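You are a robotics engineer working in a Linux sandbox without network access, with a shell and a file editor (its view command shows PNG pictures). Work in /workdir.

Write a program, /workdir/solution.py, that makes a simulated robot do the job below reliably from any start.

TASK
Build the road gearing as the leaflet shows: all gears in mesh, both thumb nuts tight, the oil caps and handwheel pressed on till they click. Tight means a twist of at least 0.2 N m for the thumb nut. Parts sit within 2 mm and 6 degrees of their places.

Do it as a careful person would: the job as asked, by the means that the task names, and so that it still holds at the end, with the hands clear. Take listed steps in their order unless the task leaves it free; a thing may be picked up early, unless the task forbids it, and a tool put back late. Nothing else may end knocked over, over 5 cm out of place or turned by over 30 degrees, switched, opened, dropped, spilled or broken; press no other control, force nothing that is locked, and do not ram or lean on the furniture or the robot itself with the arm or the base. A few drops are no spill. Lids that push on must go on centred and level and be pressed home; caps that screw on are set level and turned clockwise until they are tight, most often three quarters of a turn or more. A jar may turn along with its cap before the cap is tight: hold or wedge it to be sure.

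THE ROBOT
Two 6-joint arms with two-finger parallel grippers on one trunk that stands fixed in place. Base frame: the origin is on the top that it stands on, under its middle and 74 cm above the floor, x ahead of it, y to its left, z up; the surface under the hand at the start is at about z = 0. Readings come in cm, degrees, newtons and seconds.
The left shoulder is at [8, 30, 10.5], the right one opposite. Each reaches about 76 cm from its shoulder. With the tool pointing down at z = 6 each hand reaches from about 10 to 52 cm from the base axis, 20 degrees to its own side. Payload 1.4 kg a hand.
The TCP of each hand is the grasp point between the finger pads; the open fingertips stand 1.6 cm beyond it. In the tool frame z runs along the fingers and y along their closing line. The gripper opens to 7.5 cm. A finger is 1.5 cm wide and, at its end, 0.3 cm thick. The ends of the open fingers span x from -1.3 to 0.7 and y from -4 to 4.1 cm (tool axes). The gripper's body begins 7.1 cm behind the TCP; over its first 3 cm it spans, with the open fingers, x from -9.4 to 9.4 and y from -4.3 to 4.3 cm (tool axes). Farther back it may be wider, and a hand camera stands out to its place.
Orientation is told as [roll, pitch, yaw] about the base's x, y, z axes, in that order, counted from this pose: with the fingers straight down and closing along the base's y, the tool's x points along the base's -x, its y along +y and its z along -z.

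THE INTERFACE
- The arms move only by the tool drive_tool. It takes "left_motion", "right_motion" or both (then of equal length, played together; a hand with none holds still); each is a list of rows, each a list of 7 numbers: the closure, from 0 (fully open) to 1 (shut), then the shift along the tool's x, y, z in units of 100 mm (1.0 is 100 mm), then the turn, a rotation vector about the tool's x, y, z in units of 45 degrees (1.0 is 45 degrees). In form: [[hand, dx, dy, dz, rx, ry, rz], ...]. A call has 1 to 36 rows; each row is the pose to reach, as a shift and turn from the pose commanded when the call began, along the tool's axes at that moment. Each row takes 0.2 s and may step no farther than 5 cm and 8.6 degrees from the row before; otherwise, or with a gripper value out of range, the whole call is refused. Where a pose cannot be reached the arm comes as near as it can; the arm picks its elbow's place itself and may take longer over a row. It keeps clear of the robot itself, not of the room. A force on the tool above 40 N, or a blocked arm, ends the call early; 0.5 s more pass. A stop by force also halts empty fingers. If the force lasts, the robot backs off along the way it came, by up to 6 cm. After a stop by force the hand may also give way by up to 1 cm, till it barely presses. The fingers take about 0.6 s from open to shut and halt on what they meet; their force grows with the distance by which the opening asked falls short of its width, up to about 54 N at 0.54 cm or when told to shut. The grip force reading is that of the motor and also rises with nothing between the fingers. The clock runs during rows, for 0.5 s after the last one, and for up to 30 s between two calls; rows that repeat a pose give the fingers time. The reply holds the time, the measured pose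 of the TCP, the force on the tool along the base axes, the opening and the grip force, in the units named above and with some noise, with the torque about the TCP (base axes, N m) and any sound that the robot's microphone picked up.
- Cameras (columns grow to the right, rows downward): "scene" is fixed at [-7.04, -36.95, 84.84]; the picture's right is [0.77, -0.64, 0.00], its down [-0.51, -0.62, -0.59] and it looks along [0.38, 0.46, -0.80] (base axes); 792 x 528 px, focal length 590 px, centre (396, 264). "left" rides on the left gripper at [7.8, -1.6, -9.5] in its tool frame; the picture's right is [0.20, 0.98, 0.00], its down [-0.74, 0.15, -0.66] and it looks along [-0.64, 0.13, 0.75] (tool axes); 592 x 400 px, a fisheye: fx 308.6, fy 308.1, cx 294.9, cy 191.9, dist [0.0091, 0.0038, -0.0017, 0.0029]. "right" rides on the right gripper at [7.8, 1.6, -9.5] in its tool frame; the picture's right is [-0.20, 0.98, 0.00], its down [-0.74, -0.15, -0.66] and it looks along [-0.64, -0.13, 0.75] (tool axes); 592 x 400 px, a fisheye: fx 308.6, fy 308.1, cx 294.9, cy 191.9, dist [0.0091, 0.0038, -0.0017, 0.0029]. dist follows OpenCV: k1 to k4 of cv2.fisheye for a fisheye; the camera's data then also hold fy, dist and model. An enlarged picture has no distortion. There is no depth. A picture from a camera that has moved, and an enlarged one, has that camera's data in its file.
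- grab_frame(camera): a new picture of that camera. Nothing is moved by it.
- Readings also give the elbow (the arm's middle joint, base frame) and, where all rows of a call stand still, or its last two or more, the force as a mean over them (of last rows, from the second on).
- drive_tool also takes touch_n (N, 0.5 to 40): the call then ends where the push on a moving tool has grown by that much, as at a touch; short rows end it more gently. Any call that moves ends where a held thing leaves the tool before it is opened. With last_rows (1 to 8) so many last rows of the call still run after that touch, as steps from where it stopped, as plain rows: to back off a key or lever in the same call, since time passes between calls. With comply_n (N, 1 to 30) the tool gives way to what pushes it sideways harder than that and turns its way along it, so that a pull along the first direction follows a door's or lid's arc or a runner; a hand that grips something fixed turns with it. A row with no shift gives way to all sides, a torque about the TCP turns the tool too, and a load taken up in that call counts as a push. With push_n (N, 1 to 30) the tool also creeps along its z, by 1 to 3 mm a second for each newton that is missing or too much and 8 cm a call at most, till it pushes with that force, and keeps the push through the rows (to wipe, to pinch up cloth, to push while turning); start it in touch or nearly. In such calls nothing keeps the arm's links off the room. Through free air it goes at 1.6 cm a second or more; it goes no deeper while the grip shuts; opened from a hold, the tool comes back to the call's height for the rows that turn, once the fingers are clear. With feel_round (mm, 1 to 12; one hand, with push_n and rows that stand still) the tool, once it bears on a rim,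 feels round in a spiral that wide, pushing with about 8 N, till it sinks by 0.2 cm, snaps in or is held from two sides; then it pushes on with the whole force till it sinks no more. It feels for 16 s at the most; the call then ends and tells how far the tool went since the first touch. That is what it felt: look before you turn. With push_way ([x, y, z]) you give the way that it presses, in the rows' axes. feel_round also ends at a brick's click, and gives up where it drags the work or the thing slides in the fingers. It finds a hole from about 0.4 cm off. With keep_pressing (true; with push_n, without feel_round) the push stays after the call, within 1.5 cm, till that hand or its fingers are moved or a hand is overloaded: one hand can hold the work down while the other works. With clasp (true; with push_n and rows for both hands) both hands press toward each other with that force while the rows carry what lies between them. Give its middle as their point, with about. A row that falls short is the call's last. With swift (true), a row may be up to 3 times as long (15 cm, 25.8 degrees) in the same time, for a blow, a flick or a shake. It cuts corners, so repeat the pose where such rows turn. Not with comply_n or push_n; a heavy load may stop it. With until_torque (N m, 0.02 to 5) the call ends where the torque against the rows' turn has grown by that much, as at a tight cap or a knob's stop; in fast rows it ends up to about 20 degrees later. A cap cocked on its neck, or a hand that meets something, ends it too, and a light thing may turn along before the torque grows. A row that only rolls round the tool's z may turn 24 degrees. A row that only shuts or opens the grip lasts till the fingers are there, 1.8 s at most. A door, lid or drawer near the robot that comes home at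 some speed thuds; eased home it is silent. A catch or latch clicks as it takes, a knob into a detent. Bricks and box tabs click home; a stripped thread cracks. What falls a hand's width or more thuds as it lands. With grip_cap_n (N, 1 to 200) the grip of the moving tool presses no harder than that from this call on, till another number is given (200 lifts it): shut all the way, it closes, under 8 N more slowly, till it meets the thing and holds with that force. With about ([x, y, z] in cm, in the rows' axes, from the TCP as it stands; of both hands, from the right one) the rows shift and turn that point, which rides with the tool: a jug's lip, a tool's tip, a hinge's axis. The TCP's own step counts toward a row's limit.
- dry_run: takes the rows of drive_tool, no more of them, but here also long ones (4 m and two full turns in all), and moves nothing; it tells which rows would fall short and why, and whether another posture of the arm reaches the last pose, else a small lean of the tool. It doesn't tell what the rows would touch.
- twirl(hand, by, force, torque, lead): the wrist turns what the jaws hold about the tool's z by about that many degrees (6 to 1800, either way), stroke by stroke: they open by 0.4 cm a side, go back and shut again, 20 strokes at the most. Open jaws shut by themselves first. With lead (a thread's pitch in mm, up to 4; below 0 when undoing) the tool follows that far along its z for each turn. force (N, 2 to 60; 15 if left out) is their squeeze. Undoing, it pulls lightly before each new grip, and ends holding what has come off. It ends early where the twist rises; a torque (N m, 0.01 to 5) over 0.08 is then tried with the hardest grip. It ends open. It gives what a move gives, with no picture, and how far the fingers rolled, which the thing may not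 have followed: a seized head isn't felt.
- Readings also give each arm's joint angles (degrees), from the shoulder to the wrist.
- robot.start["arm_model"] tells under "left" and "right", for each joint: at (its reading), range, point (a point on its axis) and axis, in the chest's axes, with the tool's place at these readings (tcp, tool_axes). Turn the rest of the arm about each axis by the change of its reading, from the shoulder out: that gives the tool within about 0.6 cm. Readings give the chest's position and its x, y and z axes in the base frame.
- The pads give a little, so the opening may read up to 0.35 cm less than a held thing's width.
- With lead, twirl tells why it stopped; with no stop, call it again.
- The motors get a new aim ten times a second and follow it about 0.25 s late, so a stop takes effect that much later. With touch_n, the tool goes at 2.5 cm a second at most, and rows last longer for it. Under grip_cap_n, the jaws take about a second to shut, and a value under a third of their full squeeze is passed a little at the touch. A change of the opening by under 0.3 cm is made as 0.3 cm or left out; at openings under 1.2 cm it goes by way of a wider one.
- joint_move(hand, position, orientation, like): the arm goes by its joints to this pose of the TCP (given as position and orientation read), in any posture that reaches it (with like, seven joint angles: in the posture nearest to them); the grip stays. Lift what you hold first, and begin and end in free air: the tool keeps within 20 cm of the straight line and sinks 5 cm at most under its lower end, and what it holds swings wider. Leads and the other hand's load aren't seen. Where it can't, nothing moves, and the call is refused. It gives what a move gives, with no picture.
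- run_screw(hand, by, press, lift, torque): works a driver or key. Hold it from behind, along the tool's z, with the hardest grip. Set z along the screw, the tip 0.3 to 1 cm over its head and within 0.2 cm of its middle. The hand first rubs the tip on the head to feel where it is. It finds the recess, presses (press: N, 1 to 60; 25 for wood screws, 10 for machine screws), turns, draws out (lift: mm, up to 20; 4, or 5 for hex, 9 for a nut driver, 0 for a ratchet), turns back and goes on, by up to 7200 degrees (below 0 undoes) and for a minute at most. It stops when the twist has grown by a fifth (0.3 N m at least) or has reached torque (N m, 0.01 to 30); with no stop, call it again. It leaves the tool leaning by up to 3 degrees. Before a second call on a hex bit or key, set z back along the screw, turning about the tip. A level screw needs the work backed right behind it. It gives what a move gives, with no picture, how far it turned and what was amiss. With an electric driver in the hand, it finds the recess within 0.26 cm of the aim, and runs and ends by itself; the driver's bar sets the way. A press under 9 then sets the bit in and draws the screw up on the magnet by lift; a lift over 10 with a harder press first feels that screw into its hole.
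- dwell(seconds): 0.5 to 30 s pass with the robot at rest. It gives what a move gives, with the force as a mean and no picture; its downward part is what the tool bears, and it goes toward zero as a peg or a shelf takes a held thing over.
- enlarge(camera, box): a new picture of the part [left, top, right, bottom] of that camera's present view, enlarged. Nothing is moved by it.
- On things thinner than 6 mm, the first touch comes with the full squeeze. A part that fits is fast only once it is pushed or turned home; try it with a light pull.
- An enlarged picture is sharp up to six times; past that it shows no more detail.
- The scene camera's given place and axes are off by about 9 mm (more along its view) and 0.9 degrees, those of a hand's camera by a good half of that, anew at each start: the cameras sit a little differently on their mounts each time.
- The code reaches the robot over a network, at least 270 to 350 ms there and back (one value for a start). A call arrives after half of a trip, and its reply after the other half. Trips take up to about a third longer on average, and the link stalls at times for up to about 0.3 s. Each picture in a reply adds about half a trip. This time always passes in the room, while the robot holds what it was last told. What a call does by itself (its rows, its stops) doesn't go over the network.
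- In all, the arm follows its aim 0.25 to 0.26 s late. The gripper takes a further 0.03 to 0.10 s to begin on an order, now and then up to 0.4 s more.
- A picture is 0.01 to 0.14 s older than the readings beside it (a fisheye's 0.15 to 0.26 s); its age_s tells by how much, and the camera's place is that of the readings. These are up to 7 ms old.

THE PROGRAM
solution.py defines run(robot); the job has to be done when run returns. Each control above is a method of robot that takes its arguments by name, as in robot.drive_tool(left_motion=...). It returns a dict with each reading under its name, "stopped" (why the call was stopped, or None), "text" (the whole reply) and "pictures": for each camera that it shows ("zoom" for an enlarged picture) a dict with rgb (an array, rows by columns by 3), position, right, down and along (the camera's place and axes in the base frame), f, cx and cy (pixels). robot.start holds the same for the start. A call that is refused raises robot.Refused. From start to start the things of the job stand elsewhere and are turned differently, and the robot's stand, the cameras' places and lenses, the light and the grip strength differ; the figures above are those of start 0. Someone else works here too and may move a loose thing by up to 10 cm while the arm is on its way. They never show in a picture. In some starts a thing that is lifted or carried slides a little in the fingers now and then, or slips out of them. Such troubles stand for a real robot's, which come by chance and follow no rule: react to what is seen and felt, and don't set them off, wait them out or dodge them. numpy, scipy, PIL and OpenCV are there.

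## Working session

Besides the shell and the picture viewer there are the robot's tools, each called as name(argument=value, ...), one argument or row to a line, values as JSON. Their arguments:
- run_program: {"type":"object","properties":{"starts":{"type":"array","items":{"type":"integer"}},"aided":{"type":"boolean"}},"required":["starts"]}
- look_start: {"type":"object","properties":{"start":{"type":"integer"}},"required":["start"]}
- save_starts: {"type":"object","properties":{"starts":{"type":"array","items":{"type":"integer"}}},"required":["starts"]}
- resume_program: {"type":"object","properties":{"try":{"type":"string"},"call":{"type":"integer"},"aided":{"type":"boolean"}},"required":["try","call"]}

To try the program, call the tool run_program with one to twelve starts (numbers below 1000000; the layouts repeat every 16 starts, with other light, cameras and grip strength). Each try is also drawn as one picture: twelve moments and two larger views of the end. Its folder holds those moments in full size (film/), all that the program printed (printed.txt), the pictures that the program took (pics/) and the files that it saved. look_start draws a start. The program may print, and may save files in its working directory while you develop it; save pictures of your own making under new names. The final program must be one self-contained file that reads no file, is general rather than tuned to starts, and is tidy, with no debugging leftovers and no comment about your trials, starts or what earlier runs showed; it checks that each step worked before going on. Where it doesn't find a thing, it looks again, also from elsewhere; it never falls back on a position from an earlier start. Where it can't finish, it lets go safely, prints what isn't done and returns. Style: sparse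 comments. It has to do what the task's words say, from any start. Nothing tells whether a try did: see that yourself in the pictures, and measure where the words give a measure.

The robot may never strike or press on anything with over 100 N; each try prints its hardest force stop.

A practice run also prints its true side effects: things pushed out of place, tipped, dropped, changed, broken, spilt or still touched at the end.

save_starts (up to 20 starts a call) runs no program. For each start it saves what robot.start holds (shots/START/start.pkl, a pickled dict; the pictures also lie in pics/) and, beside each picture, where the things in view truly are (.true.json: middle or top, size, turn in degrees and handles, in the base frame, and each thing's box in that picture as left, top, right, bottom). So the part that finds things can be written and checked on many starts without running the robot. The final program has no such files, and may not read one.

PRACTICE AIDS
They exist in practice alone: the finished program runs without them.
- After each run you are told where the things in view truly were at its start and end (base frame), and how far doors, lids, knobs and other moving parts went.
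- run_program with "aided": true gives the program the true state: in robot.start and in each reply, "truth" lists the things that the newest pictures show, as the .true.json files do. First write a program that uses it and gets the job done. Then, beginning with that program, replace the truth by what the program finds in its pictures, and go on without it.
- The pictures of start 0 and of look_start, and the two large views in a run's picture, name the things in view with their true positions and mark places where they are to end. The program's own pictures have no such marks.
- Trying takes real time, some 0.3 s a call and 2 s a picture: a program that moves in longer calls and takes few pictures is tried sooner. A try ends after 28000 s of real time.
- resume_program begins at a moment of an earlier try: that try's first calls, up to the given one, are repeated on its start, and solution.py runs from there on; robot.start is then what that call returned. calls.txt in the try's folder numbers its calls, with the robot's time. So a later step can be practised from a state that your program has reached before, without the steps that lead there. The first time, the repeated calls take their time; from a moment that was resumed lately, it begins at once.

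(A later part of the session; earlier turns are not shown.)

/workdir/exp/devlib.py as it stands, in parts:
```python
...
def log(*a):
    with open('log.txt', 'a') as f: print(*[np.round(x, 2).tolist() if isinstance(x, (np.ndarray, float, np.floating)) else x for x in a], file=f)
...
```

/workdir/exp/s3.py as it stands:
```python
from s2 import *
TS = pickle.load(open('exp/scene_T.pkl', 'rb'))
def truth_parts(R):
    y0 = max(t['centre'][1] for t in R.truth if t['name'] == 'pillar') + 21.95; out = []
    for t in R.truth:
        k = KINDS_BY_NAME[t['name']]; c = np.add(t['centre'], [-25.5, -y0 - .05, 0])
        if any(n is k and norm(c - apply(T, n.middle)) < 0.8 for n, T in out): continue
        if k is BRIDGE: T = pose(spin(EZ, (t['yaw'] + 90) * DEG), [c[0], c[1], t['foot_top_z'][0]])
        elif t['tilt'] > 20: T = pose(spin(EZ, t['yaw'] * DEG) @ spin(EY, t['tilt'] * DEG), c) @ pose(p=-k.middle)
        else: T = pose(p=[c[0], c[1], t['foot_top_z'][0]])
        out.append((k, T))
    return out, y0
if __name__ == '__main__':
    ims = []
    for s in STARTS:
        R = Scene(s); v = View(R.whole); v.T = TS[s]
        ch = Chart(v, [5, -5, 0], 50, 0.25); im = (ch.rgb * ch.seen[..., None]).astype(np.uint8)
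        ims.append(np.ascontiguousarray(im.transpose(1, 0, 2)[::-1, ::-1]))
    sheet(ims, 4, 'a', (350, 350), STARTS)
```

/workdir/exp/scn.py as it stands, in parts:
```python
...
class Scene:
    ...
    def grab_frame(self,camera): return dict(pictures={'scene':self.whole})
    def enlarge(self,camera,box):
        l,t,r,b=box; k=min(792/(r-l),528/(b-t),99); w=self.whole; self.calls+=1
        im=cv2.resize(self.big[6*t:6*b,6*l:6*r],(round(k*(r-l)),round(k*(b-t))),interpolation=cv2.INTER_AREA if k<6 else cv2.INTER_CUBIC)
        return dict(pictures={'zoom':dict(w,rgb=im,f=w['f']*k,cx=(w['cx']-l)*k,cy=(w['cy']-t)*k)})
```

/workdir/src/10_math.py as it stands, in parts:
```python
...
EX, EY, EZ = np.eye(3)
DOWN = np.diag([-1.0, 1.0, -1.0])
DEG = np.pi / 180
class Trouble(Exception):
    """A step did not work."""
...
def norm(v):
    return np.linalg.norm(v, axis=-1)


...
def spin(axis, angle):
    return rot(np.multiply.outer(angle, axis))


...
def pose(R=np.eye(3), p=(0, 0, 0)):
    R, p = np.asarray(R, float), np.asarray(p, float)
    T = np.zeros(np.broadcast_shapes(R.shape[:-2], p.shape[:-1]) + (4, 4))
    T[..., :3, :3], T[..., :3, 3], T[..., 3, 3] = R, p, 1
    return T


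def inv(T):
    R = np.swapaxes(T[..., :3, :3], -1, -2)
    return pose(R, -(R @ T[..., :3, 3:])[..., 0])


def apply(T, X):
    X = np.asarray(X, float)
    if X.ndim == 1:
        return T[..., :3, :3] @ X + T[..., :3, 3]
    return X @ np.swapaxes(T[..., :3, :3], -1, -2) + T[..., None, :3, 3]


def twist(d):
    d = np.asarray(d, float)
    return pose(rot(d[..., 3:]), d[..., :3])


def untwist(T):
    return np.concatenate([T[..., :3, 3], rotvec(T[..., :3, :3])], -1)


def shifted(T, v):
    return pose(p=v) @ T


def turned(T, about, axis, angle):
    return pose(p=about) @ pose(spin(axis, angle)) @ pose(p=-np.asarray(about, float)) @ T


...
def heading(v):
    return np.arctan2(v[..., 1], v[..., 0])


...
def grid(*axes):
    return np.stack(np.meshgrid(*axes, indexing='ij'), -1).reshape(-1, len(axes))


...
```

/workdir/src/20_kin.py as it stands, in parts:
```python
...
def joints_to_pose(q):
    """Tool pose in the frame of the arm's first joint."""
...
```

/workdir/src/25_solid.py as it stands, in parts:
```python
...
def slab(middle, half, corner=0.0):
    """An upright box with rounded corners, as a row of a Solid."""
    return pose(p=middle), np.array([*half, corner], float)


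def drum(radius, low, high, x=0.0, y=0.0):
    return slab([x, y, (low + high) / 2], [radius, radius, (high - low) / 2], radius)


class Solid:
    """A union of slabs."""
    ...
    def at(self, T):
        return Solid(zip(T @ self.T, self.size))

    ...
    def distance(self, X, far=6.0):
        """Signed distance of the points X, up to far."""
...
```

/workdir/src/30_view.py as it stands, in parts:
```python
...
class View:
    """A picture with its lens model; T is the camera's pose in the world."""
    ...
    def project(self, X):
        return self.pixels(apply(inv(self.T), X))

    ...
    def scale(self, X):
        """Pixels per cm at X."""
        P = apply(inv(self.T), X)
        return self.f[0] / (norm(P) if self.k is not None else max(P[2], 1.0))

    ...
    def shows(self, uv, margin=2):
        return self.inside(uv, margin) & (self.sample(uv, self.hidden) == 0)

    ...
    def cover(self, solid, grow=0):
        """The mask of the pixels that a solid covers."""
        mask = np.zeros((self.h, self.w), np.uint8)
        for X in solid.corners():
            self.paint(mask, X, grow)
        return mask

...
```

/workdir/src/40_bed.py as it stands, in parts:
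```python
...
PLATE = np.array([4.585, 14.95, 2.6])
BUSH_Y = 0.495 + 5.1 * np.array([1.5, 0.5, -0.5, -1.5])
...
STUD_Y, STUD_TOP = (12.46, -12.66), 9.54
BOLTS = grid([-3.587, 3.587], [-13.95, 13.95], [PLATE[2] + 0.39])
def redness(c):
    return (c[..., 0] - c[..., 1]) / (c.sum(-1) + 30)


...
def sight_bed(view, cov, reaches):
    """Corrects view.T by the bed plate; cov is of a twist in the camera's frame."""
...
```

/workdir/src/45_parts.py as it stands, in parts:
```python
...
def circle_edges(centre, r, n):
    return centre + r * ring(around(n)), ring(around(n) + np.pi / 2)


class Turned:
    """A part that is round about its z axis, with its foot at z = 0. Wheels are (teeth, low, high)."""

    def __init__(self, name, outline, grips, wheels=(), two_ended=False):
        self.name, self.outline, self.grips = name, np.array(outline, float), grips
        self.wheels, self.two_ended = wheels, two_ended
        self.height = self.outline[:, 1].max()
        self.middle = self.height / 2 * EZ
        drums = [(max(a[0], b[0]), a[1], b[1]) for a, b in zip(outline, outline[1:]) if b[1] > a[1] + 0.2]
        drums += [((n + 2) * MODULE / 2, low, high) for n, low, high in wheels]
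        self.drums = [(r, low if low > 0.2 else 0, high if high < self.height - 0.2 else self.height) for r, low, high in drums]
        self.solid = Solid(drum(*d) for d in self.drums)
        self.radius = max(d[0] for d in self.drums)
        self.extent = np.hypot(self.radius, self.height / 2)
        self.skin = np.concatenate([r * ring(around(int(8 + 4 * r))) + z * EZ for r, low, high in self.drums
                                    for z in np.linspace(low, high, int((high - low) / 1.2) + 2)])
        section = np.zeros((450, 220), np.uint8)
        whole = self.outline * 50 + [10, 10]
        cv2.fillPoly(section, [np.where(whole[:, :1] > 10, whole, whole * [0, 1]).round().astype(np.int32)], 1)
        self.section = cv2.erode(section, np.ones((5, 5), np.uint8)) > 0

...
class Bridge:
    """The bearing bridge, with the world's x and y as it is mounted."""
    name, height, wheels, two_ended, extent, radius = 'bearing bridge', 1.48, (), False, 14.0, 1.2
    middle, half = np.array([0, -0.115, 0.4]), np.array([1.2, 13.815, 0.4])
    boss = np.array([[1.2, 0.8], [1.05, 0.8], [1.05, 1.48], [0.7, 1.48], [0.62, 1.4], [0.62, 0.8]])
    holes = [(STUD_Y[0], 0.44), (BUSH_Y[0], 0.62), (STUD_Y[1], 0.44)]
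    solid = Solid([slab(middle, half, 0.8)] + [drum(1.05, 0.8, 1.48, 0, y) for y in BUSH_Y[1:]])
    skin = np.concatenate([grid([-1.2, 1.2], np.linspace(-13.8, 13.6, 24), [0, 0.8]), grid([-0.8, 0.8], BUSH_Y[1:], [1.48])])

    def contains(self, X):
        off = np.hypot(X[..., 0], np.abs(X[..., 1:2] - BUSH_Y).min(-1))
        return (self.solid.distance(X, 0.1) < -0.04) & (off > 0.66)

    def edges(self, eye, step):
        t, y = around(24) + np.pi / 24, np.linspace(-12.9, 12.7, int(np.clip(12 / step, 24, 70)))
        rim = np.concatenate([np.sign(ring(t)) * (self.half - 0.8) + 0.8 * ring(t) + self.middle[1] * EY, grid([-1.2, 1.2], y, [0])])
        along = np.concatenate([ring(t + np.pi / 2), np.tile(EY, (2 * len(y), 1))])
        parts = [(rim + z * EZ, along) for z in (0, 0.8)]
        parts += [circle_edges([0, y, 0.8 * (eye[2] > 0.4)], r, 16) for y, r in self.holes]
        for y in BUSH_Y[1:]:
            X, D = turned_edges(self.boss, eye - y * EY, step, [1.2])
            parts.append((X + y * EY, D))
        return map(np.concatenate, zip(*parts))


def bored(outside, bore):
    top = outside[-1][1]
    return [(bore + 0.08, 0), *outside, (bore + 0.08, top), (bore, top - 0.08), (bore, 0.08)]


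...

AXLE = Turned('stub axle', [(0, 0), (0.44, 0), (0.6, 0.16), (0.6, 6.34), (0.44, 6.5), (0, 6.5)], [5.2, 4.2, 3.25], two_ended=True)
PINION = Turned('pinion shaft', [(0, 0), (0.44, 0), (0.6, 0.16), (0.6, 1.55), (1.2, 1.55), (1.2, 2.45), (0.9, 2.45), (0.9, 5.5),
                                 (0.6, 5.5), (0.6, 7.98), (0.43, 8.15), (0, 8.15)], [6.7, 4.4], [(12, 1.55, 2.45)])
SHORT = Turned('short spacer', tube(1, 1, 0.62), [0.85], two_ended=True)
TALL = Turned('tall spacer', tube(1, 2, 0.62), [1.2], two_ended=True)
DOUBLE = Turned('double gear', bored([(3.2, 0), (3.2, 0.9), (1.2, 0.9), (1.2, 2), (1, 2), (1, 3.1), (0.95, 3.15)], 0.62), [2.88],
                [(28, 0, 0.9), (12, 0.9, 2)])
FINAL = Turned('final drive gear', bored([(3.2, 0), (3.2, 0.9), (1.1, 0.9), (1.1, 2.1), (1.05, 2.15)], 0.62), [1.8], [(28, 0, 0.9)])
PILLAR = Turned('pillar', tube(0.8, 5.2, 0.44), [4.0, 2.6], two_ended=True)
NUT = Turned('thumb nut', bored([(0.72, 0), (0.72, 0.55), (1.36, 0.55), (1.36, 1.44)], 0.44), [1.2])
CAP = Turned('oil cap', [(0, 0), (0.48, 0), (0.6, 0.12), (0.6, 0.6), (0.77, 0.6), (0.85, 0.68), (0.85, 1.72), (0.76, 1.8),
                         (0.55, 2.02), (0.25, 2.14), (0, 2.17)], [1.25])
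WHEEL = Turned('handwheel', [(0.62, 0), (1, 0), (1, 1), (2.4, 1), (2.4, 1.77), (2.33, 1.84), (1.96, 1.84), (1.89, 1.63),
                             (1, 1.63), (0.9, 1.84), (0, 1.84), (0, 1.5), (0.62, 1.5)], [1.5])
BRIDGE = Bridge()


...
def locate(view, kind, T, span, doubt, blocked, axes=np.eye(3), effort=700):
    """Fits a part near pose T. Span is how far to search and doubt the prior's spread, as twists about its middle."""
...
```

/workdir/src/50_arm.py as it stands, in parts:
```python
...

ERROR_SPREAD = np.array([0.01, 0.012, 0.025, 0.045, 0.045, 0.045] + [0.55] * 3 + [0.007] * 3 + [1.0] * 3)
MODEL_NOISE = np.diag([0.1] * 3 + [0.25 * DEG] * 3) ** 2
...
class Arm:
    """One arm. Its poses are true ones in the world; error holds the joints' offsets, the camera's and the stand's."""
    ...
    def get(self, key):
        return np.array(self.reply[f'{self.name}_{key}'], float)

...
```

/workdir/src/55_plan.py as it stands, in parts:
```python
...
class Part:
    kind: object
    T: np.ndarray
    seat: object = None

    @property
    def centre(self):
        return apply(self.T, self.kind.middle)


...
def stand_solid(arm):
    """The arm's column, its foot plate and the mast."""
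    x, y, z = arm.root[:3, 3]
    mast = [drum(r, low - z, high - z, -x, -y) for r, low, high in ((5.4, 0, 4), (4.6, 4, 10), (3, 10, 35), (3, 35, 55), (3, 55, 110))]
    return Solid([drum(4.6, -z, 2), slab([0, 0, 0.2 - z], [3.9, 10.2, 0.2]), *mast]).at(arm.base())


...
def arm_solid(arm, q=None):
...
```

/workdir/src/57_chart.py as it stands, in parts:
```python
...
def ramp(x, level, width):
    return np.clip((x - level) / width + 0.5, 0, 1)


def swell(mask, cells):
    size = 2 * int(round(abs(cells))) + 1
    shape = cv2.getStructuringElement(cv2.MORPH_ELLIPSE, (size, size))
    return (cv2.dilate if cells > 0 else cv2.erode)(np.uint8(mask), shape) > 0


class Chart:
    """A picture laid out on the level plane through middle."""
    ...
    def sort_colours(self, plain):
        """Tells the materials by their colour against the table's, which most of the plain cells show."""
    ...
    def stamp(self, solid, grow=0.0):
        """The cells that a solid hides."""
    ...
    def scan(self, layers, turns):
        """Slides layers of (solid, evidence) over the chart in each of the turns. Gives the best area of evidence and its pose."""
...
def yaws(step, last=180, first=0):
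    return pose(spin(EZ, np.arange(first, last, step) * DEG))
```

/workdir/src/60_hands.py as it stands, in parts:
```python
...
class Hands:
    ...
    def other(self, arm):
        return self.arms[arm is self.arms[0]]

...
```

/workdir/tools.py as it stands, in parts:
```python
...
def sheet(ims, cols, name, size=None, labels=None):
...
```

View /workdir/v/a.png

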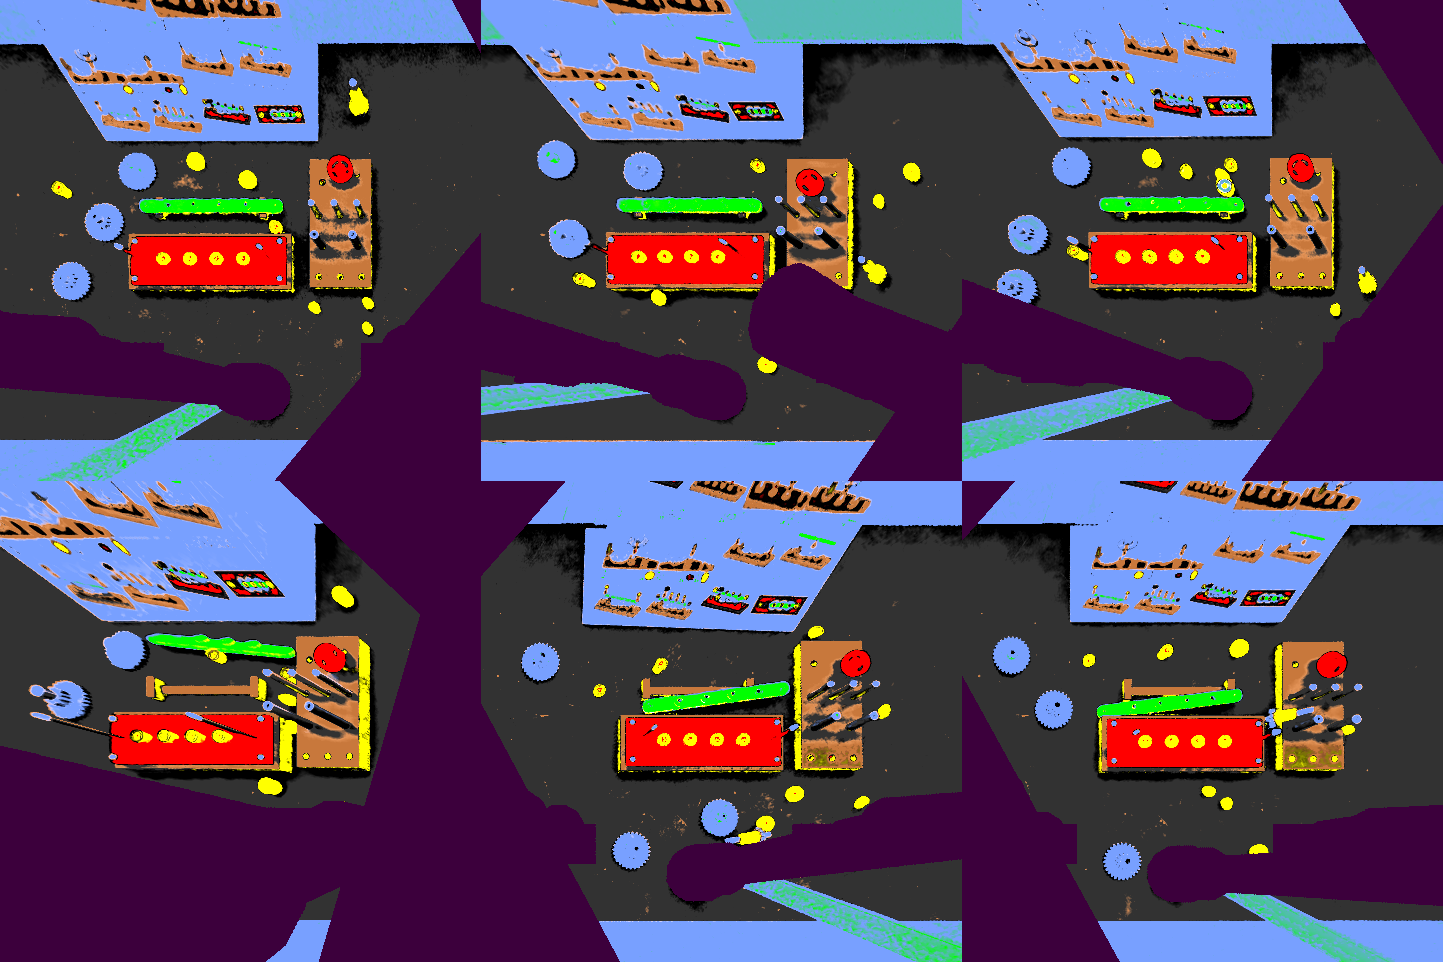

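```bash
cd /workdir && python3 - <<'EOF'
import re
p='src/45_parts.py'; s=open(p).read()
s=s.replace('''    def __init__(self, name, outline, grips, wheels=(), two_ended=False):
        self.name, self.outline, self.grips = name, np.array(outline, float), grips
''','''    def __init__(self, name, colours, outline, grips, wheels=(), two_ended=False):
        self.name, self.colours, self.outline, self.grips = name, colours.split(), np.array(outline, float), grips
''')
for n,c in (('stub axle','grey'),('pinion shaft','yellow grey'),('short spacer','yellow'),('tall spacer','yellow'),('double gear','grey'),('final drive gear','grey'),('pillar','grey'),('thumb nut','yellow'),('oil cap','yellow'),('handwheel','red')):
    s=s.replace(f"Turned('{n}', ",f"Turned('{n}', '{c}', ")
s=s.replace("name, height, wheels, two_ended, extent, radius = 'bearing bridge', 1.48, (), False, 14.0, 1.2","name, colours, height, wheels, two_ended, extent, radius = 'bearing bridge', ['green'], 1.48, (), False, 14.0, 1.2")
s=s.replace('''def bored(outside''','''class Block:
    """The wooden block in which the axles and pillars come."""
    wheels, middle, half = (), np.array([0, 0, 1.0]), np.array([12.5, 6.0, 1.0])
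    holes = np.concatenate([grid([-10.5], [-4.2, 0, 4.2], [2]), [[8, 3.5, 2]]])
    axles, pillars = grid([1.5], [-4.2, 0, 4.2], [0.4]), grid([-4.5], [-3.5, 3.5], [2])
    solid = Solid([slab(middle, half), drum(0.5, 2, 2.8, 9.5, -3.5)])
    marks = Solid([drum(0.7, 1.9, 2, x, y) for x, y, _ in holes] + solid.slabs[1:])

    def contains(self, X):
        return self.solid.distance(X, 0.1) < -0.04

    def edges(self, eye, step):
        long, short = grid(np.linspace(-12, 12, 40), [-6, 6], [2]), grid([-12.5, 12.5], np.linspace(-5.6, 5.6, 20), [2])
        parts = [(long, np.tile(EX, (80, 1))), (short, np.tile(EY, (40, 1)))] + [circle_edges(c, 0.7, 18) for c in self.holes]
        return map(np.concatenate, zip(*parts))


def bored(outside''')
s=s.replace("BRIDGE = Bridge()\n","BRIDGE, BLOCK = Bridge(), Block()\nKIT = {PINION: 1, AXLE: 3, SHORT: 1, TALL: 1, DOUBLE: 2, FINAL: 1, PILLAR: 2, BRIDGE: 1, NUT: 2, WHEEL: 1, CAP: 3}\nRIVAL = {SHORT: TALL, TALL: SHORT, DOUBLE: FINAL, FINAL: DOUBLE}\n")
open(p,'w').write(s)
p='src/55_plan.py'; s=open(p).read()
s=s.replace("    seat: object = None\n\n    @property\n    def centre","    seat: object = None\n    sure: bool = False\n\n    @property\n    def centre")
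open(p,'w').write(s)
p='src/50_arm.py'; s=open(p).read()
s=s.replace("ERROR_SPREAD = np.array([0.01, 0.012, 0.025, 0.045, 0.045, 0.045] + [0.55] * 3 + [0.007] * 3 + [1.0] * 3)","ERROR_SPREAD = np.array([0.02, 0.012, 0.025, 0.045, 0.045, 0.045] + [0.55] * 3 + [0.007] * 3 + [1.8, 1.8, 1.0])")
open(p,'w').write(s)
p='src/60_hands.py'; s=open(p).read()
s=re.sub(r"BED = Solid.*?TABLE = Solid.*?\n\n\n","",s,flags=re.S)
open(p,'w').write(s)
EOF
cat > src/58_bench.py <<'EOF'
# ---------------------------------------------------------------- what lies on the bench

BED_MARKS = Solid([drum(1.19, 2.6, 3.6, 0, y) for y in BUSH_Y] + [drum(0.4, 2.6, STUD_TOP, 0, y) for y in STUD_Y]
                  + [drum(0.6, 2.6, 3.0, x, y) for x, y, _ in BOLTS])
BED = Solid([slab([0, 0, 0.95], [5.4, 15.8, 0.95]), slab([0, 0, 1.3], [*PLATE[:2], 1.3])]) + BED_MARKS
TABLE = Solid([slab([0, 0, -10], [200, 200, 10])])
REST = Solid([slab([0, 0, 0.15], [0.75, 10, 0.15])] + [slab([0, y, 0.6], [2, 0.7, 0.6]) for y in (-10.2, 10.2)])
LEAN = pose(spin(EY, 35 * DEG))
LEAFLET = (Solid([slab([0.5, 0, 16], [0.5, 21, 16])]).at(LEAN)
           + Solid([slab([x, 0, (x - 1.5) * 0.7], [1.5, 21, (x - 1.5) * 0.7]) for x in np.arange(4.5, 18, 3)]))


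def sheet_at(z, half):
    return Solid([slab([0, 0, z], [*half[:2], 0])])


def find_bed(view, middle, half, turns):
    """The bed's pose, roughly, where a view puts it."""
    chart = Chart(view, [*middle[:2], PLATE[2]], half, 0.5)
    area, T = chart.scan([(sheet_at(PLATE[2], PLATE), 2 * ramp(redness(chart.rgb), 0.2, 0.1) - 1)], turns)
    return T if area > 40 else None


def lies(kind, T):
    return kind is BRIDGE or abs(T[2, 2]) < 0.9


def long_axes(kind, T):
    """Level axes with x along a lying part."""
    return spin(EZ, heading(T[:3, 1 if kind is BRIDGE else 2])) if lies(kind, T) else np.eye(3)


def reversed_pose(kind, T):
    return turned(T, apply(T, kind.middle), EZ, np.pi)


def touch_down(kind, T, way, solid):
    """Slides a part along a rising way to the lowest place where it is clear of the solid."""
    steps = np.arange(-3, 4, 0.04)[:, None] * way / way[2]
    clear = solid.distance(apply(T, kind.skin) + steps[:, None], 0.5).min(1) > -0.06
    return shifted(T, steps[clear.argmax()]) if clear.any() else T


@functools.cache
def postures(kind):
    """Sets of poses, round the origin, in which a part comes to rest on a level surface."""
    if kind is BRIDGE:
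        return [yaws(3) @ pose(p=[0, -kind.middle[1], 0.6])]
    sets = [np.eye(4)[None]]
    if kind not in (DOUBLE, FINAL, WHEEL, NUT):
        T = pose(spin(EY, (101.7 if kind is PINION else 90) * DEG)) @ pose(p=-kind.middle)
        T = shifted(T, -apply(T, kind.skin)[:, 2].min() * EZ)
        sets.append(yaws(10 if kind.height > 4 else 20, 180 if kind.two_ended else 360) @ T)
    return sets


class Bench:
    """What is known of the table: the furniture, the parts, and where it was seen to be bare."""

    def __init__(self, robot):
        self.robot, self.arms = robot, [Arm(robot, 'left'), Arm(robot, 'right')]
        self.parts, self.furniture, self.marks = [], BED, BED_MARKS
        self.decks = [(PLATE[2], sheet_at(PLATE[2], PLATE))]
        self.scene = self.rest = self.cells = self.bare = None
        self.fence = Solid([])

    def things(self, *without):
        carried = [a.load for a in self.arms]
        return sum((p.kind.solid.at(p.T) for p in self.parts if p not in without and p not in carried), Solid([]))

    def solid(self, *without):
        return TABLE + self.fence + self.furniture + self.things(*without)

    def robot_solid(self):
        return sum((arm_solid(a) + stand_solid(a) for a in self.arms), Solid([]))

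    def blocker(self, *without):
        solid = TABLE + self.furniture + self.things(*without)
        return lambda X: solid.distance(X, 0.05) < -0.05

    def missing(self):
        """The kinds of which too few are known. One of two look-alikes stands in for the other."""
        spare = {kind: sum(p.kind is kind for p in self.parts) - n for kind, n in KIT.items()}
        return [kind for kind, n in spare.items() if n < 0 and n + max(spare.get(RIVAL.get(kind), 0), 0) < 0]

    def in_range(self, P):
        x, y, _ = np.moveaxis(apply(inv(self.arms[0].station), P), -1, 0)
        return (x > -1) & (x < 62) & (np.abs(y) < 53)

    def scene_view(self, X=None, margin=0.0):
        """The scene camera's picture, or an enlarged one of the points X."""
        if X is None:
            view = View(self.robot.grab_frame(camera='scene')['pictures']['scene'])
        else:
            uv, size = self.scene.project(X), np.array([self.scene.w, self.scene.h])
            pad = margin * self.scene.scale(np.mean(X, 0))
            box = [*np.clip(uv.min(0) - pad, 0, size - 30), *np.clip(uv.max(0) + pad, 30, size)]
            view = View(self.robot.enlarge(camera='scene', box=[int(b) for b in box])['pictures']['zoom'])
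        if self.scene is not None:
            view.T, view.hidden = self.scene.T, view.cover(self.robot_solid())
        return view

    def find_station(self):
        """Finds the bed, and by it where the robot and the scene camera stand in the world."""
        self.scene = self.scene_view()
        rough = find_bed(self.scene, [30, 0], 45, yaws(5))
        if rough is None:
            raise Trouble('the bed is not to be seen')
        view, fits = self.scene_view(apply(rough, grid([-6, 6], [-17, 17], [PLATE[2]]))), []
        for turn in yaws(180, 360):
            view.T = inv(rough @ turn) @ self.scene.read
            J = np.stack([untwist(inv(view.T) @ twist(1e-4 * d) @ view.T) / 1e-4 for d in np.diag([1, 1, 0, 0, 0, 3 * DEG])], 1)
            fits.append(sight_bed(view, np.diag([1, 1, 1.5, DEG, DEG, DEG]) ** 2 + J @ J.T, [20, 12, 7, 4, 2.5, 2]))
        self.scene.T = max(fits, key=lambda f: f.support).T
        bed = self.scene.read @ inv(self.scene.T)
        for arm in self.arms:
            arm.station = inv(pose(spin(EZ, heading(bed[:3, 0])), bed[:3, 3] * [1, 1, 0]))

    def chart(self, view, middle=(0, 0, 0), half=64, step=0.25):
        """A chart in which all that is known counts as not seen, save for the free tops of the bed and the block."""
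        chart = Chart(view, middle, half, step)
        covered, tops = chart.stamp(self.furniture, 0.35), chart.stamp(sum((top for _, top in self.decks), Solid([])), -0.3)
        chart.seen &= ~(chart.stamp(self.things() + self.marks, 0.25) | covered & ~tops) & self.in_range(chart.P)
        chart.sort_colours(~covered)
        chart.shows['red'] *= ~chart.stamp(BED, 0.6)
        chart.open = chart.seen & ~covered
        return chart

    def find_furniture(self):
        """Finds the leaflet on its stand, the block with the axles and pillars, the bridge and its rest."""
        view, ahead = self.scene_view(), heading(self.arms[0].station[:3, 0]) / DEG
        chart = self.chart(view, apply(self.arms[0].station, [45, 0, 0]), 45, 0.4)
        paper = chart.shows['grey'] - chart.shows['bare']
        area, T = chart.scan([(Solid([slab([0, 0, 1], [0, 21, 1])]).at(LEAN), paper), (Solid([slab([-0.8, 0, 0], [0.8, 21, 0])]), -paper)],
                             yaws(2, ahead + 31, ahead - 30))
        if area > 45:
            self.furniture += LEAFLET.at(T)
        self.find_block(view)
        self.explore(view, self.scene_view, [BRIDGE])
        for bridge in (p for p in self.parts if p.kind is BRIDGE):
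            chart = self.chart(self.scene_view(bridge.centre[None], 22), bridge.centre * [1, 1, 0], 22, 0.15)
            area, T = chart.scan([(REST, (chart.shows['wood'] - chart.shows['bare']) * chart.open)], yaws(3))
            self.rest = T if area > 12 else pose(long_axes(BRIDGE, bridge.T) @ spin(EZ, np.pi / 2), bridge.centre * [1, 1, 0])
            self.furniture += REST.at(self.rest)
            bridge.T = touch_down(BRIDGE, bridge.T, view.T[:3, 3] - bridge.centre, self.solid(bridge))
            log('rest', area, T[:2, 3], heading(T[:3, 0]) / DEG)

    def find_block(self, view):
        chart = self.chart(view, 2 * EZ, 64, 0.4)
        area, T = chart.scan([(sheet_at(2, BLOCK.half), (chart.shows['wood'] - 0.5 * chart.shows['bare']) * chart.open)], yaws(4))
        if area < 40:
            return
        close = self.scene_view(apply(T, grid([-12.5, 12.5], [-6, 6], [0, 7])), 2.5)
        fit = max((locate(close, BLOCK, T @ turn, [2, 2, 0, 0, 0, 0.08], [1.5, 1.5, 0.01, 0.001, 0.001, 0.1], self.blocker(), effort=1500)
                   for turn in yaws(180, 360)), key=lambda f: f.score)
        log('block', area, fit.T[:2, 3], heading(fit.T[:3, 0]) / DEG, fit.score)
        self.furniture, self.marks = self.furniture + BLOCK.solid.at(fit.T), self.marks + BLOCK.marks.at(fit.T)
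        self.decks.append((2.0, sheet_at(2, BLOCK.half).at(fit.T)))
        self.parts += [Part(kind, pose(p=p)) for kind, feet in ((AXLE, BLOCK.axles), (PILLAR, BLOCK.pillars)) for p in apply(fit.T, feet)]

    def explore(self, view, enlarged, kinds=tuple(KIT)):
        """Identifies what a view shows beside the known things; enlarged(points, margin) gives closer pictures."""
        chart = self.chart(view)
        self.cells, bare = chart.P, swell(chart.open & (chart.shows['bare'] > 0.3), 1) & chart.open
        self.bare = bare if self.bare is None else self.bare | bare
        odd = chart.seen & (sum(chart.shows[c] for c in {c for kind in kinds for c in kind.colours}) > 0.5)
        count, labels = cv2.connectedComponents(np.uint8(swell(swell(odd, -1), 2)))
        blobs = [chart.P[(labels == k) & odd] for k in range(1, count)]
        for X in sorted((X for X in blobs if 0.8 < len(X) * chart.step ** 2 < 150), key=lambda X: norm(X.mean(0)))[:25]:
            if not set(kinds) & set(self.missing()):
                break
            middle = (X.min(0) + X.max(0)) / 2
            half = max(norm(X - middle).max() + 3, 7)
            close = enlarged(middle[None], half)
            for _ in range(0 if close is None else 4):
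                part = self.identify(close, X, middle, half, kinds)
                if part is None:
                    break
                self.parts.append(part)

    def identify(self, view, X, middle, half, kinds):
        """The part that best explains what is still unknown near the table points X, or None."""
        chart = self.chart(view, middle, half, 0.1)
        blob = np.zeros((chart.n, chart.n), bool)
        blob[tuple(np.clip((X - chart.P[0, 0])[:, 1::-1] / chart.step + 0.5, 0, chart.n - 1).astype(int).T)] = True
        blob, eye = swell(blob, 8) & chart.seen, view.T[:3, 3]
        odd = blob & (sum(chart.shows[c] for c in ('red', 'green', 'yellow', 'grey')) > 0.5)
        level = next((z for z, top in self.decks if (chart.stamp(top) & odd).sum() > 0.85 * odd.sum()), 0.0)
        guesses = []
        for kind in kinds:
            match = np.max([chart.shows[c] for c in kind.colours], 0) * blob
            if match.sum() * chart.step ** 2 > 0.7:
                guesses += [(*chart.scan([(kind.solid, match - chart.shows['bare'])], turns), kind) for turns in postures(kind)]
        guesses = sorted((g for g in guesses if g[0] > 0.7), key=lambda g: -g[0])[:6]
        best, merit = None, 0.0
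        for area, T, kind in (g for g in guesses if g[0] > 0.55 * guesses[0][0]):
            T = shifted(T, (eye - T[:3, 3]) * level / eye[2])
            fit = self.fit_loose(view, kind, T, 0.4, self.blocker(), True)
            share = area / (chart.stamp(kind.solid.at(fit.T)).sum() * chart.step ** 2)
            log('    guess', kind.name, 'lies' if lies(kind, T) else '', area, share, fit.score)
            if fit.score > 0.3 and share > 0.3 and fit.score + 0.5 * area / guesses[0][0] > merit:
                best, merit = Part(kind, fit.T), fit.score + 0.5 * area / guesses[0][0]
        if best and best.kind.extent > 3 and lies(best.kind, best.T):
            best.T = touch_down(best.kind, best.T, eye - best.centre, self.solid())
        log('  found', best and best.kind.name, best.centre if best else middle)
        return best

    def fit_loose(self, view, kind, T, reach, blocked, unsure=False):
        """Fits a loose part near T; if its posture is unsure, also reversed and leaning."""
        starts, span, doubt = [T], [reach, reach, 0, 0, 0, 0], [reach, reach, 0.1, 0.01, 0.01, 0.001]
        axes, centre = long_axes(kind, T), apply(T, kind.middle)
        if kind is BRIDGE:
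            span[5], doubt[2:] = 0.05, [0.5, 0.25, 0.04, 0.1]
            starts += [turned(T, centre, axes[:, 0], roll) for roll in (-0.4, 0.4) if unsure]
        elif lies(kind, T):
            span[5], doubt[5] = 0.2, 0.2
            if kind.extent > 2.5:
                doubt[2], doubt[4] = 0.3, 0.15
                starts += [turned(T, centre, axes[:, 1], -0.5) for _ in range(unsure)]
        if unsure and lies(kind, T) and not kind.two_ended:
            starts += [reversed_pose(kind, S) for S in starts]
        return max((locate(view, kind, S, span, doubt, blocked, axes) for S in starts), key=lambda f: f.score)


EOF
cat > exp/s7.py <<'EOF'
from s3 import *
import sys
V = '-v' in sys.argv
if not V:
    import dev
    _l = dev.log
    dev.log = lambda *a: None if a[0].startswith(' ') else _l(*a)
ims = []
for s in [int(a) for a in sys.argv[1:] if a != '-v'] or STARTS:
    R = Scene(s); t0 = time.time(); b = Bench(R); parts, y0 = truth_parts(R); print('== start', s)
    for a, q in zip(b.arms, R.Q):
        T = a.root @ joints_to_pose(q); a.reply = dict(a.reply, **{a.name + '_position': T[:3, 3], a.name + '_orientation': Rotation.from_matrix(T[:3, :3] @ DOWN).as_euler('xyz', degrees=True)})
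    b.find_station(); b.find_furniture(); v = b.scene_view(); b.explore(v, b.scene_view)
    left = list(parts); bad = []; errs = []
    for p in b.parts:
        m = min(parts, key=lambda kT: norm(apply(kT[1], kT[0].middle) - p.centre)); d = p.centre - apply(m[1], m[0].middle)
        if norm(d) > 1.5: bad.append(f'EXTRA {p.kind.name} {p.centre.round(1)}'); continue
        left = [x for x in left if x is not m]; errs.append(norm(d))
        if m[0] is not p.kind: bad.append(f'WRONG {p.kind.name} for {m[0].name}')
        elif norm(d) > 0.5 or p.kind is BRIDGE or (p.kind is PINION and lies(p.kind, p.T)): bad.append(f'{p.kind.name} off {d.round(2)} z-axis {p.T[:3, 2].round(2)}')
    print('  err', np.round([np.median(errs), max(errs)], 2), bad, 'not found', [(k.name, apply(T, k.middle).round(0)) for k, T in left], 'missing', [k.name for k in b.missing()], 'zooms', R.calls, 's', round(time.time() - t0))
    im = v.img.astype(np.uint8).copy()
    for so, col in ((b.furniture, (0, 255, 255)), (b.things(), (255, 0, 255))): cv2.drawContours(im, cv2.findContours(v.cover(so), cv2.RETR_LIST, cv2.CHAIN_APPROX_NONE)[0], -1, col, 1)
    ims.append(im)
pickle.dump(ims, open('/tmp/ims.pkl', 'wb')); sheet(ims[:4], 2, 'a', (700, 467))
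EOF
timeout 550 ./py exp/s7.py
```

```text
== start 0
block 161.92999267578125 [7.55, -25.44] 0.02 0.76
rest 2.2899999618530273 [30.82, 22.29] 90.0
  err [0.11 0.24] ['bearing bridge off [-0.1  -0.01  0.12] z-axis [ 0.03 -0.01  1.  ]', 'EXTRA handwheel [ 17.2 -25.8   2.9]', 'EXTRA oil cap [ -7.9 -30.8   0.9]'] not found [] missing [] zooms 18 s 8
== start 1
block 172.9199981689453 [7.51, -25.42] -0.05 0.78
rest 28.8799991607666 [10.97, 0.08] 0.0
  err [0.09 1.06] ['bearing bridge off [-0.07  0.1   0.84] z-axis [0.04 0.03 1.  ]', 'WRONG pillar for thumb nut', 'EXTRA handwheel [ 15.2 -27.    2.9]', 'EXTRA oil cap [ 24.8 -30.    0.9]'] not found [('pinion shaft', array([-16., -27.,   4.])), ('double gear', array([-8., 24.,  2.]))] missing ['pinion shaft', 'double gear', 'thumb nut'] zooms 16 s 7
== start 2
block 183.7100067138672 [7.53, -25.45] -0.07 0.76
rest 0.4099999964237213 [10.85, 0.32] 0.0
  err [0.07 0.19] ['bearing bridge off [-0.12  0.09  0.12] z-axis [ 0.04 -0.01  1.  ]', 'EXTRA handwheel [ 16.  -26.4   2.9]', 'EXTRA oil cap [ -8.8 -32.4   0.9]', 'EXTRA stub axle [-25.7 -30.6   1.9]'] not found [] missing [] zooms 18 s 8
== start 3
block 195.2899932861328 [7.53, -25.4] 0.11 0.78
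rest 0.44999998807907104 [10.82, 0.1] 0.0
  err [0.1 0.3] ['bearing bridge off [-0.13  0.1   0.21] z-axis [ 0.02 -0.02  1.  ]', 'EXTRA handwheel [ 14.8 -27.7   2.9]', 'EXTRA tall spacer [ 21.2 -24.6   1. ]'] not found [('double gear', array([-11.,  30.,   2.])), ('thumb nut', array([-14., -11.,   1.])), ('oil cap', array([  9., -38.,   1.]))] missing ['double gear', 'thumb nut', 'oil cap'] zooms 17 s 8
== start 4
block 105.37999725341797 [7.49, -25.44] 0.09 0.74
rest 6.159999847412109 [10.96, 14.58] 33.0
  err [0.07 0.52] ['bearing bridge off [-0.13  0.19  0.12] z-axis [0.03 0.01 1.  ]', 'EXTRA oil cap [ 20.4 -18.    0.9]', 'EXTRA handwheel [ 14.6 -25.2   2.9]', 'pinion shaft off [-0.28  0.43  0.03] z-axis [ 0. -0.  1.]'] not found [] missing [] zooms 20 s 8
== start 5
block 119.1500015258789 [7.52, -25.43] -0.09 0.56
rest 0.46000000834465027 [11.03, -0.07] 0.0
  err [0.07 0.31] ['bearing bridge off [-0.07  0.01  0.04] z-axis [ 0.01 -0.01  1.  ]', 'EXTRA handwheel [ 14.3 -24.9   2.9]', 'EXTRA oil cap [ 12.1 -37.    0.9]'] not found [('oil cap', array([-10., -18.,   1.]))] missing ['oil cap'] zooms 16 s 7
== start 6
block 106.02999877929688 [7.52, -25.41] 0.11 0.73
rest 23.639999389648438 [11.01, 0.3] 0.0
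  err [0.1  0.23] ['EXTRA bearing bridge [8.2 5.5 2.8]', 'EXTRA oil cap [-9.6  3.4  0.9]', 'pinion shaft off [0.02 0.04 0.1 ] z-axis [-0.93 -0.3  -0.21]', 'EXTRA handwheel [ 13.9 -27.3   2.9]'] not found [('bearing bridge', array([9., 5., 0.]))] missing [] zooms 20 s 9
== start 7
block 187.58999633789062 [7.53, -25.4] -0.04 0.74
rest 0.5799999833106995 [-2.17, -20.71] 60.0
  err [0.11 0.29] ['bearing bridge off [-0.12  0.01  0.08] z-axis [ 0.01 -0.01  1.  ]', 'EXTRA handwheel [ 16.9 -25.8   2.9]', 'EXTRA oil cap [ -9.2 -31.8   0.9]', 'EXTRA stub axle [-19.9 -30.6   1.9]'] not found [('short spacer', array([ 20., -11.,   0.])), ('double gear', array([-5., 31.,  2.])), ('thumb nut', array([ 15., -10.,   1.])), ('oil cap', array([ 17., -10.,   1.]))] missing ['short spacer', 'double gear', 'thumb nut', 'oil cap'] zooms 15 s 9
== start 10
block 134.8699951171875 [7.5, -25.04] 0.15 0.75
rest 33.459999084472656 [10.96, 0.51] 0.0
  err [0.46 0.68] ['bearing bridge off [-0.18  0.42  0.5 ] z-axis [ 0.44 -0.04  0.9 ]', 'handwheel off [ 0.01  0.53 -0.03] z-axis [-0.  0.  1.]'] not found [('pinion shaft', array([-14.,  -4.,   4.])), ('tall spacer', array([ 13., -18.,   1.])), ('double gear', array([-15.,   6.,   2.])), ('oil cap', array([  3., -18.,   1.])), ('oil cap', array([-12., -27.,   1.]))] missing ['pinion shaft', 'tall spacer', 'double gear', 'oil cap'] zooms 15 s 7
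== start 11
block 102.91000366210938 [7.5, -25.41] 0.13 0.71
rest 22.65999984741211 [11.01, 0.1] 0.0
  err [0.09 1.29] ['bearing bridge off [-0.24  0.49  1.17] z-axis [0.05 0.01 1.  ]', 'pinion shaft off [ 0.01 -0.08 -0.03] z-axis [-0.14  0.97 -0.19]', 'EXTRA handwheel [ 15.8 -30.5   0.9]', 'EXTRA oil cap [  6.5 -36.6   0.9]'] not found [] missing [] zooms 18 s 9
== start 14
block 101.3499984741211 [7.53, -25.42] 0.05 0.73
rest 1.5499999523162842 [-1.47, 20.91] 120.0
  err [0.11 0.27] ['bearing bridge off [-0.11  0.22  0.12] z-axis [0.03 0.01 1.  ]', 'pinion shaft off [ 0.06 -0.02  0.16] z-axis [-0.97  0.04 -0.23]', 'EXTRA oil cap [ 12.6 -17.9   0.9]', 'EXTRA handwheel [ 14.3 -26.9   2.9]'] not found [('short spacer', array([  3., -18.,   0.]))] missing ['short spacer'] zooms 19 s 9
== start 15
block 72.4800033569336 [7.52, -25.42] 0.11 0.69
rest 27.690000534057617 [10.88, 0.32] 0.0
  err [0.08 0.18] ['EXTRA bearing bridge [7.5 3.4 2.5]', 'EXTRA handwheel [ 14.8 -27.7   2.9]'] not found [('pinion shaft', array([  5., -19.,   3.])), ('bearing bridge', array([8., 3., 0.]))] missing ['pinion shaft', 'oil cap'] zooms 20 s 8
```

```bash
cd /workdir && python3 - <<'EOF'
p='src/58_bench.py'; s=open(p).read()
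s=s.replace('''    """Slides a part along a rising way to the lowest place where it is clear of the solid."""
    steps = np.arange(-3, 4, 0.04)[:, None] * way / way[2]
    clear = solid.distance(apply(T, kind.skin) + steps[:, None], 0.5).min(1) > -0.06
    return shifted(T, steps[clear.argmax()]) if clear.any() else T
''','''    """Slides a part along a rising way to the lowest place where it rests on the solid."""
    steps = np.arange(-3, 4, 0.04)[:, None] * way / way[2]
    clear = solid.distance(apply(T, kind.skin) + steps[:, None] - 0.4 * EZ, 0.5).min(1) > -0.42
    return shifted(T, steps[clear.argmax()]) if clear.any() else T
''')
s=s.replace('''        if best and best.kind.extent > 3 and lies(best.kind, best.T):
            best.T''','''        if best and (best.kind.extent > 3 and lies(best.kind, best.T) or self.furniture.distance(apply(best.T, best.kind.skin)).min() < -0.6):
            best.T''')
s=s.replace("        for kind in kinds:\n            match","        for kind in (k for k in kinds if k not in (AXLE, PILLAR) or k in self.missing()):\n            match")
open(p,'w').write(s)
EOF
timeout 550 ./py exp/s7.py 1 3 7 15 -v | cut -c1-220 | grep -v "^block\|^rest" | awk '/found/{ if ($2=="None" || $2 ~ /pillar/) {printf "%s", buf; print}; buf=""; next} /guess/{buf=buf $0 "\n"; next} {print}'
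```

```text
== start 1
  found None [14.75, -3.0, 0.0]
  found None [-15.12, 7.25, 0.0]
    guess pinion shaft lies 5.389999866485596 0.31 0.13
    guess pinion shaft  4.900000095367432 0.34 0.09
  found None [18.25, -2.38, 0.0]
  found None [5.25, 22.25, 0.0]
  found None [17.38, 16.62, 0.0]
    guess double gear  44.22999954223633 0.94 -0.05
    guess final drive gear  44.22999954223633 0.94 -0.03
  found None [-23.62, -9.25, 0.0]
  found None [16.75, -27.38, 0.0]
  found None [5.75, -38.12, 0.0]
  found None [9.38, 37.75, 0.0]
  found None [25.25, -30.12, 0.0]
  found None [-0.5, -39.38, 0.0]
  found None [14.38, -37.25, 0.0]
    guess pinion shaft lies 7.5 0.4 0.07
    guess pinion shaft  7.159999847412109 0.41 0.07
    guess double gear  5.53000020980835 0.11 0.02
    guess final drive gear  5.53000020980835 0.11 0.0
  found None [10.5, 42.88, 0.0]
== start 3
  found None [11.88, 0.25, 0.0]
  found None [-9.38, 11.62, 0.0]
  found None [-16.5, 1.88, 0.0]
    guess pinion shaft  3.0899999141693115 0.25 0.09
  found None [-13.12, -11.0, 0.0]
  found None [20.88, 0.75, 0.0]
  found None [-0.62, 21.25, 0.0]
  found None [21.62, -11.75, 0.0]
    guess double gear  44.189998626708984 0.93 -0.0
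    guess final drive gear  44.189998626708984 0.93 -0.03
  found None [-23.25, -9.25, 0.0]
  found None [16.25, 25.0, 0.0]
  found None [16.62, -28.12, 0.0]
  found None [22.62, -24.38, 0.0]
  found None [24.75, -29.88, 0.0]
    guess short spacer lies 2.7100000381469727 0.73 0.28
    guess short spacer  2.680000066757202 0.58 0.26
    guess oil cap lies 2.509999990463257 0.54 0.25
    guess oil cap  2.450000047683716 0.63 0.27
    guess tall spacer lies 2.319999933242798 0.41 0.3
    guess tall spacer  2.2799999713897705 0.4 0.27
  found None [9.5, -38.12, 0.0]
    guess double gear  41.099998474121094 0.86 0.02
    guess final drive gear  41.099998474121094 0.86 0.02
  found None [-17.75, -40.75, 0.0]
== start 7
  found None [12.0, 1.0, 0.0]
  found None [18.75, -1.75, 0.0]
  found None [2.5, 19.75, 0.0]
    guess pinion shaft lies 8.25 0.41 0.14
  found None [17.75, -9.75, 0.0]
  found None [21.5, 5.12, 0.0]
    guess double gear  43.84000015258789 0.86 -0.04
    guess final drive gear  43.84000015258789 0.86 -0.03
  found None [-22.75, 1.25, 0.0]
  found None [19.75, 21.25, 0.0]
  found None [6.12, 29.88, 0.0]
  found None [19.0, -24.62, 0.0]
  found None [-8.75, -31.5, 0.0]
    guess double gear  5.440000057220459 0.11 0.05
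    guess final drive gear  5.440000057220459 0.11 0.05
    guess pinion shaft lies 5.03000020980835 0.28 0.06
    guess pinion shaft  4.920000076293945 0.35 0.05
  found None [-17.88, -30.88, 0.0]
  found None [-2.88, -38.0, 0.0]
== start 15
  found None [8.62, 1.62, 0.0]
  found None [-9.0, -6.38, 0.0]
  found None [-11.38, -9.88, 0.0]
  found None [19.0, 2.5, 0.0]
    guess pinion shaft lies 1.9500000476837158 0.1 0.07
    guess pinion shaft  1.7400000095367432 0.08 0.09
  found None [5.62, -18.38, 0.0]
  found None [19.62, -12.38, 0.0]
    guess double gear  36.939998626708984 0.73 0.03
    guess final drive gear  36.939998626708984 0.73 0.03
  found None [-23.0, -2.38, 0.0]
    guess pinion shaft lies 8.9399995803833 0.46 0.21
    guess pinion shaft  8.329999923706055 0.37 0.06
  found None [6.38, -24.25, 0.0]
    guess pinion shaft lies 10.90999984741211 0.47 0.09
    guess pinion shaft  9.520000457763672 0.43 0.02
    guess thumb nut  6.119999885559082 0.66 0.04
  found None [-2.25, -24.25, 0.0]
  found None [17.25, 17.62, 0.0]
  found None [-22.62, 11.0, 0.0]
  found None [7.5, 24.75, 0.0]
  found None [-21.25, -16.25, 0.0]
    guess double gear  25.68000030517578 0.53 0.01
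    guess final drive gear  25.68000030517578 0.53 0.01
    guess pinion shaft lies 15.399999618530273 0.89 0.06
  found None [-19.38, 23.38, 0.0]
  found None [16.25, -30.5, 0.0]
    guess oil cap lies 1.309999942779541 0.22 0.16
    guess short spacer  1.2400000095367432 0.22 0.23
    guess short spacer lies 1.2300000190734863 0.21 0.06
    guess tall spacer lies 1.1799999475479126 0.16 0.3
    guess pinion shaft lies 1.090000033378601 0.05 0.32
    guess thumb nut  1.0800000429153442 0.12 0.16
  found None [3.0, -34.62, 0.0]
  found None [18.25, 33.12, 0.0]
```

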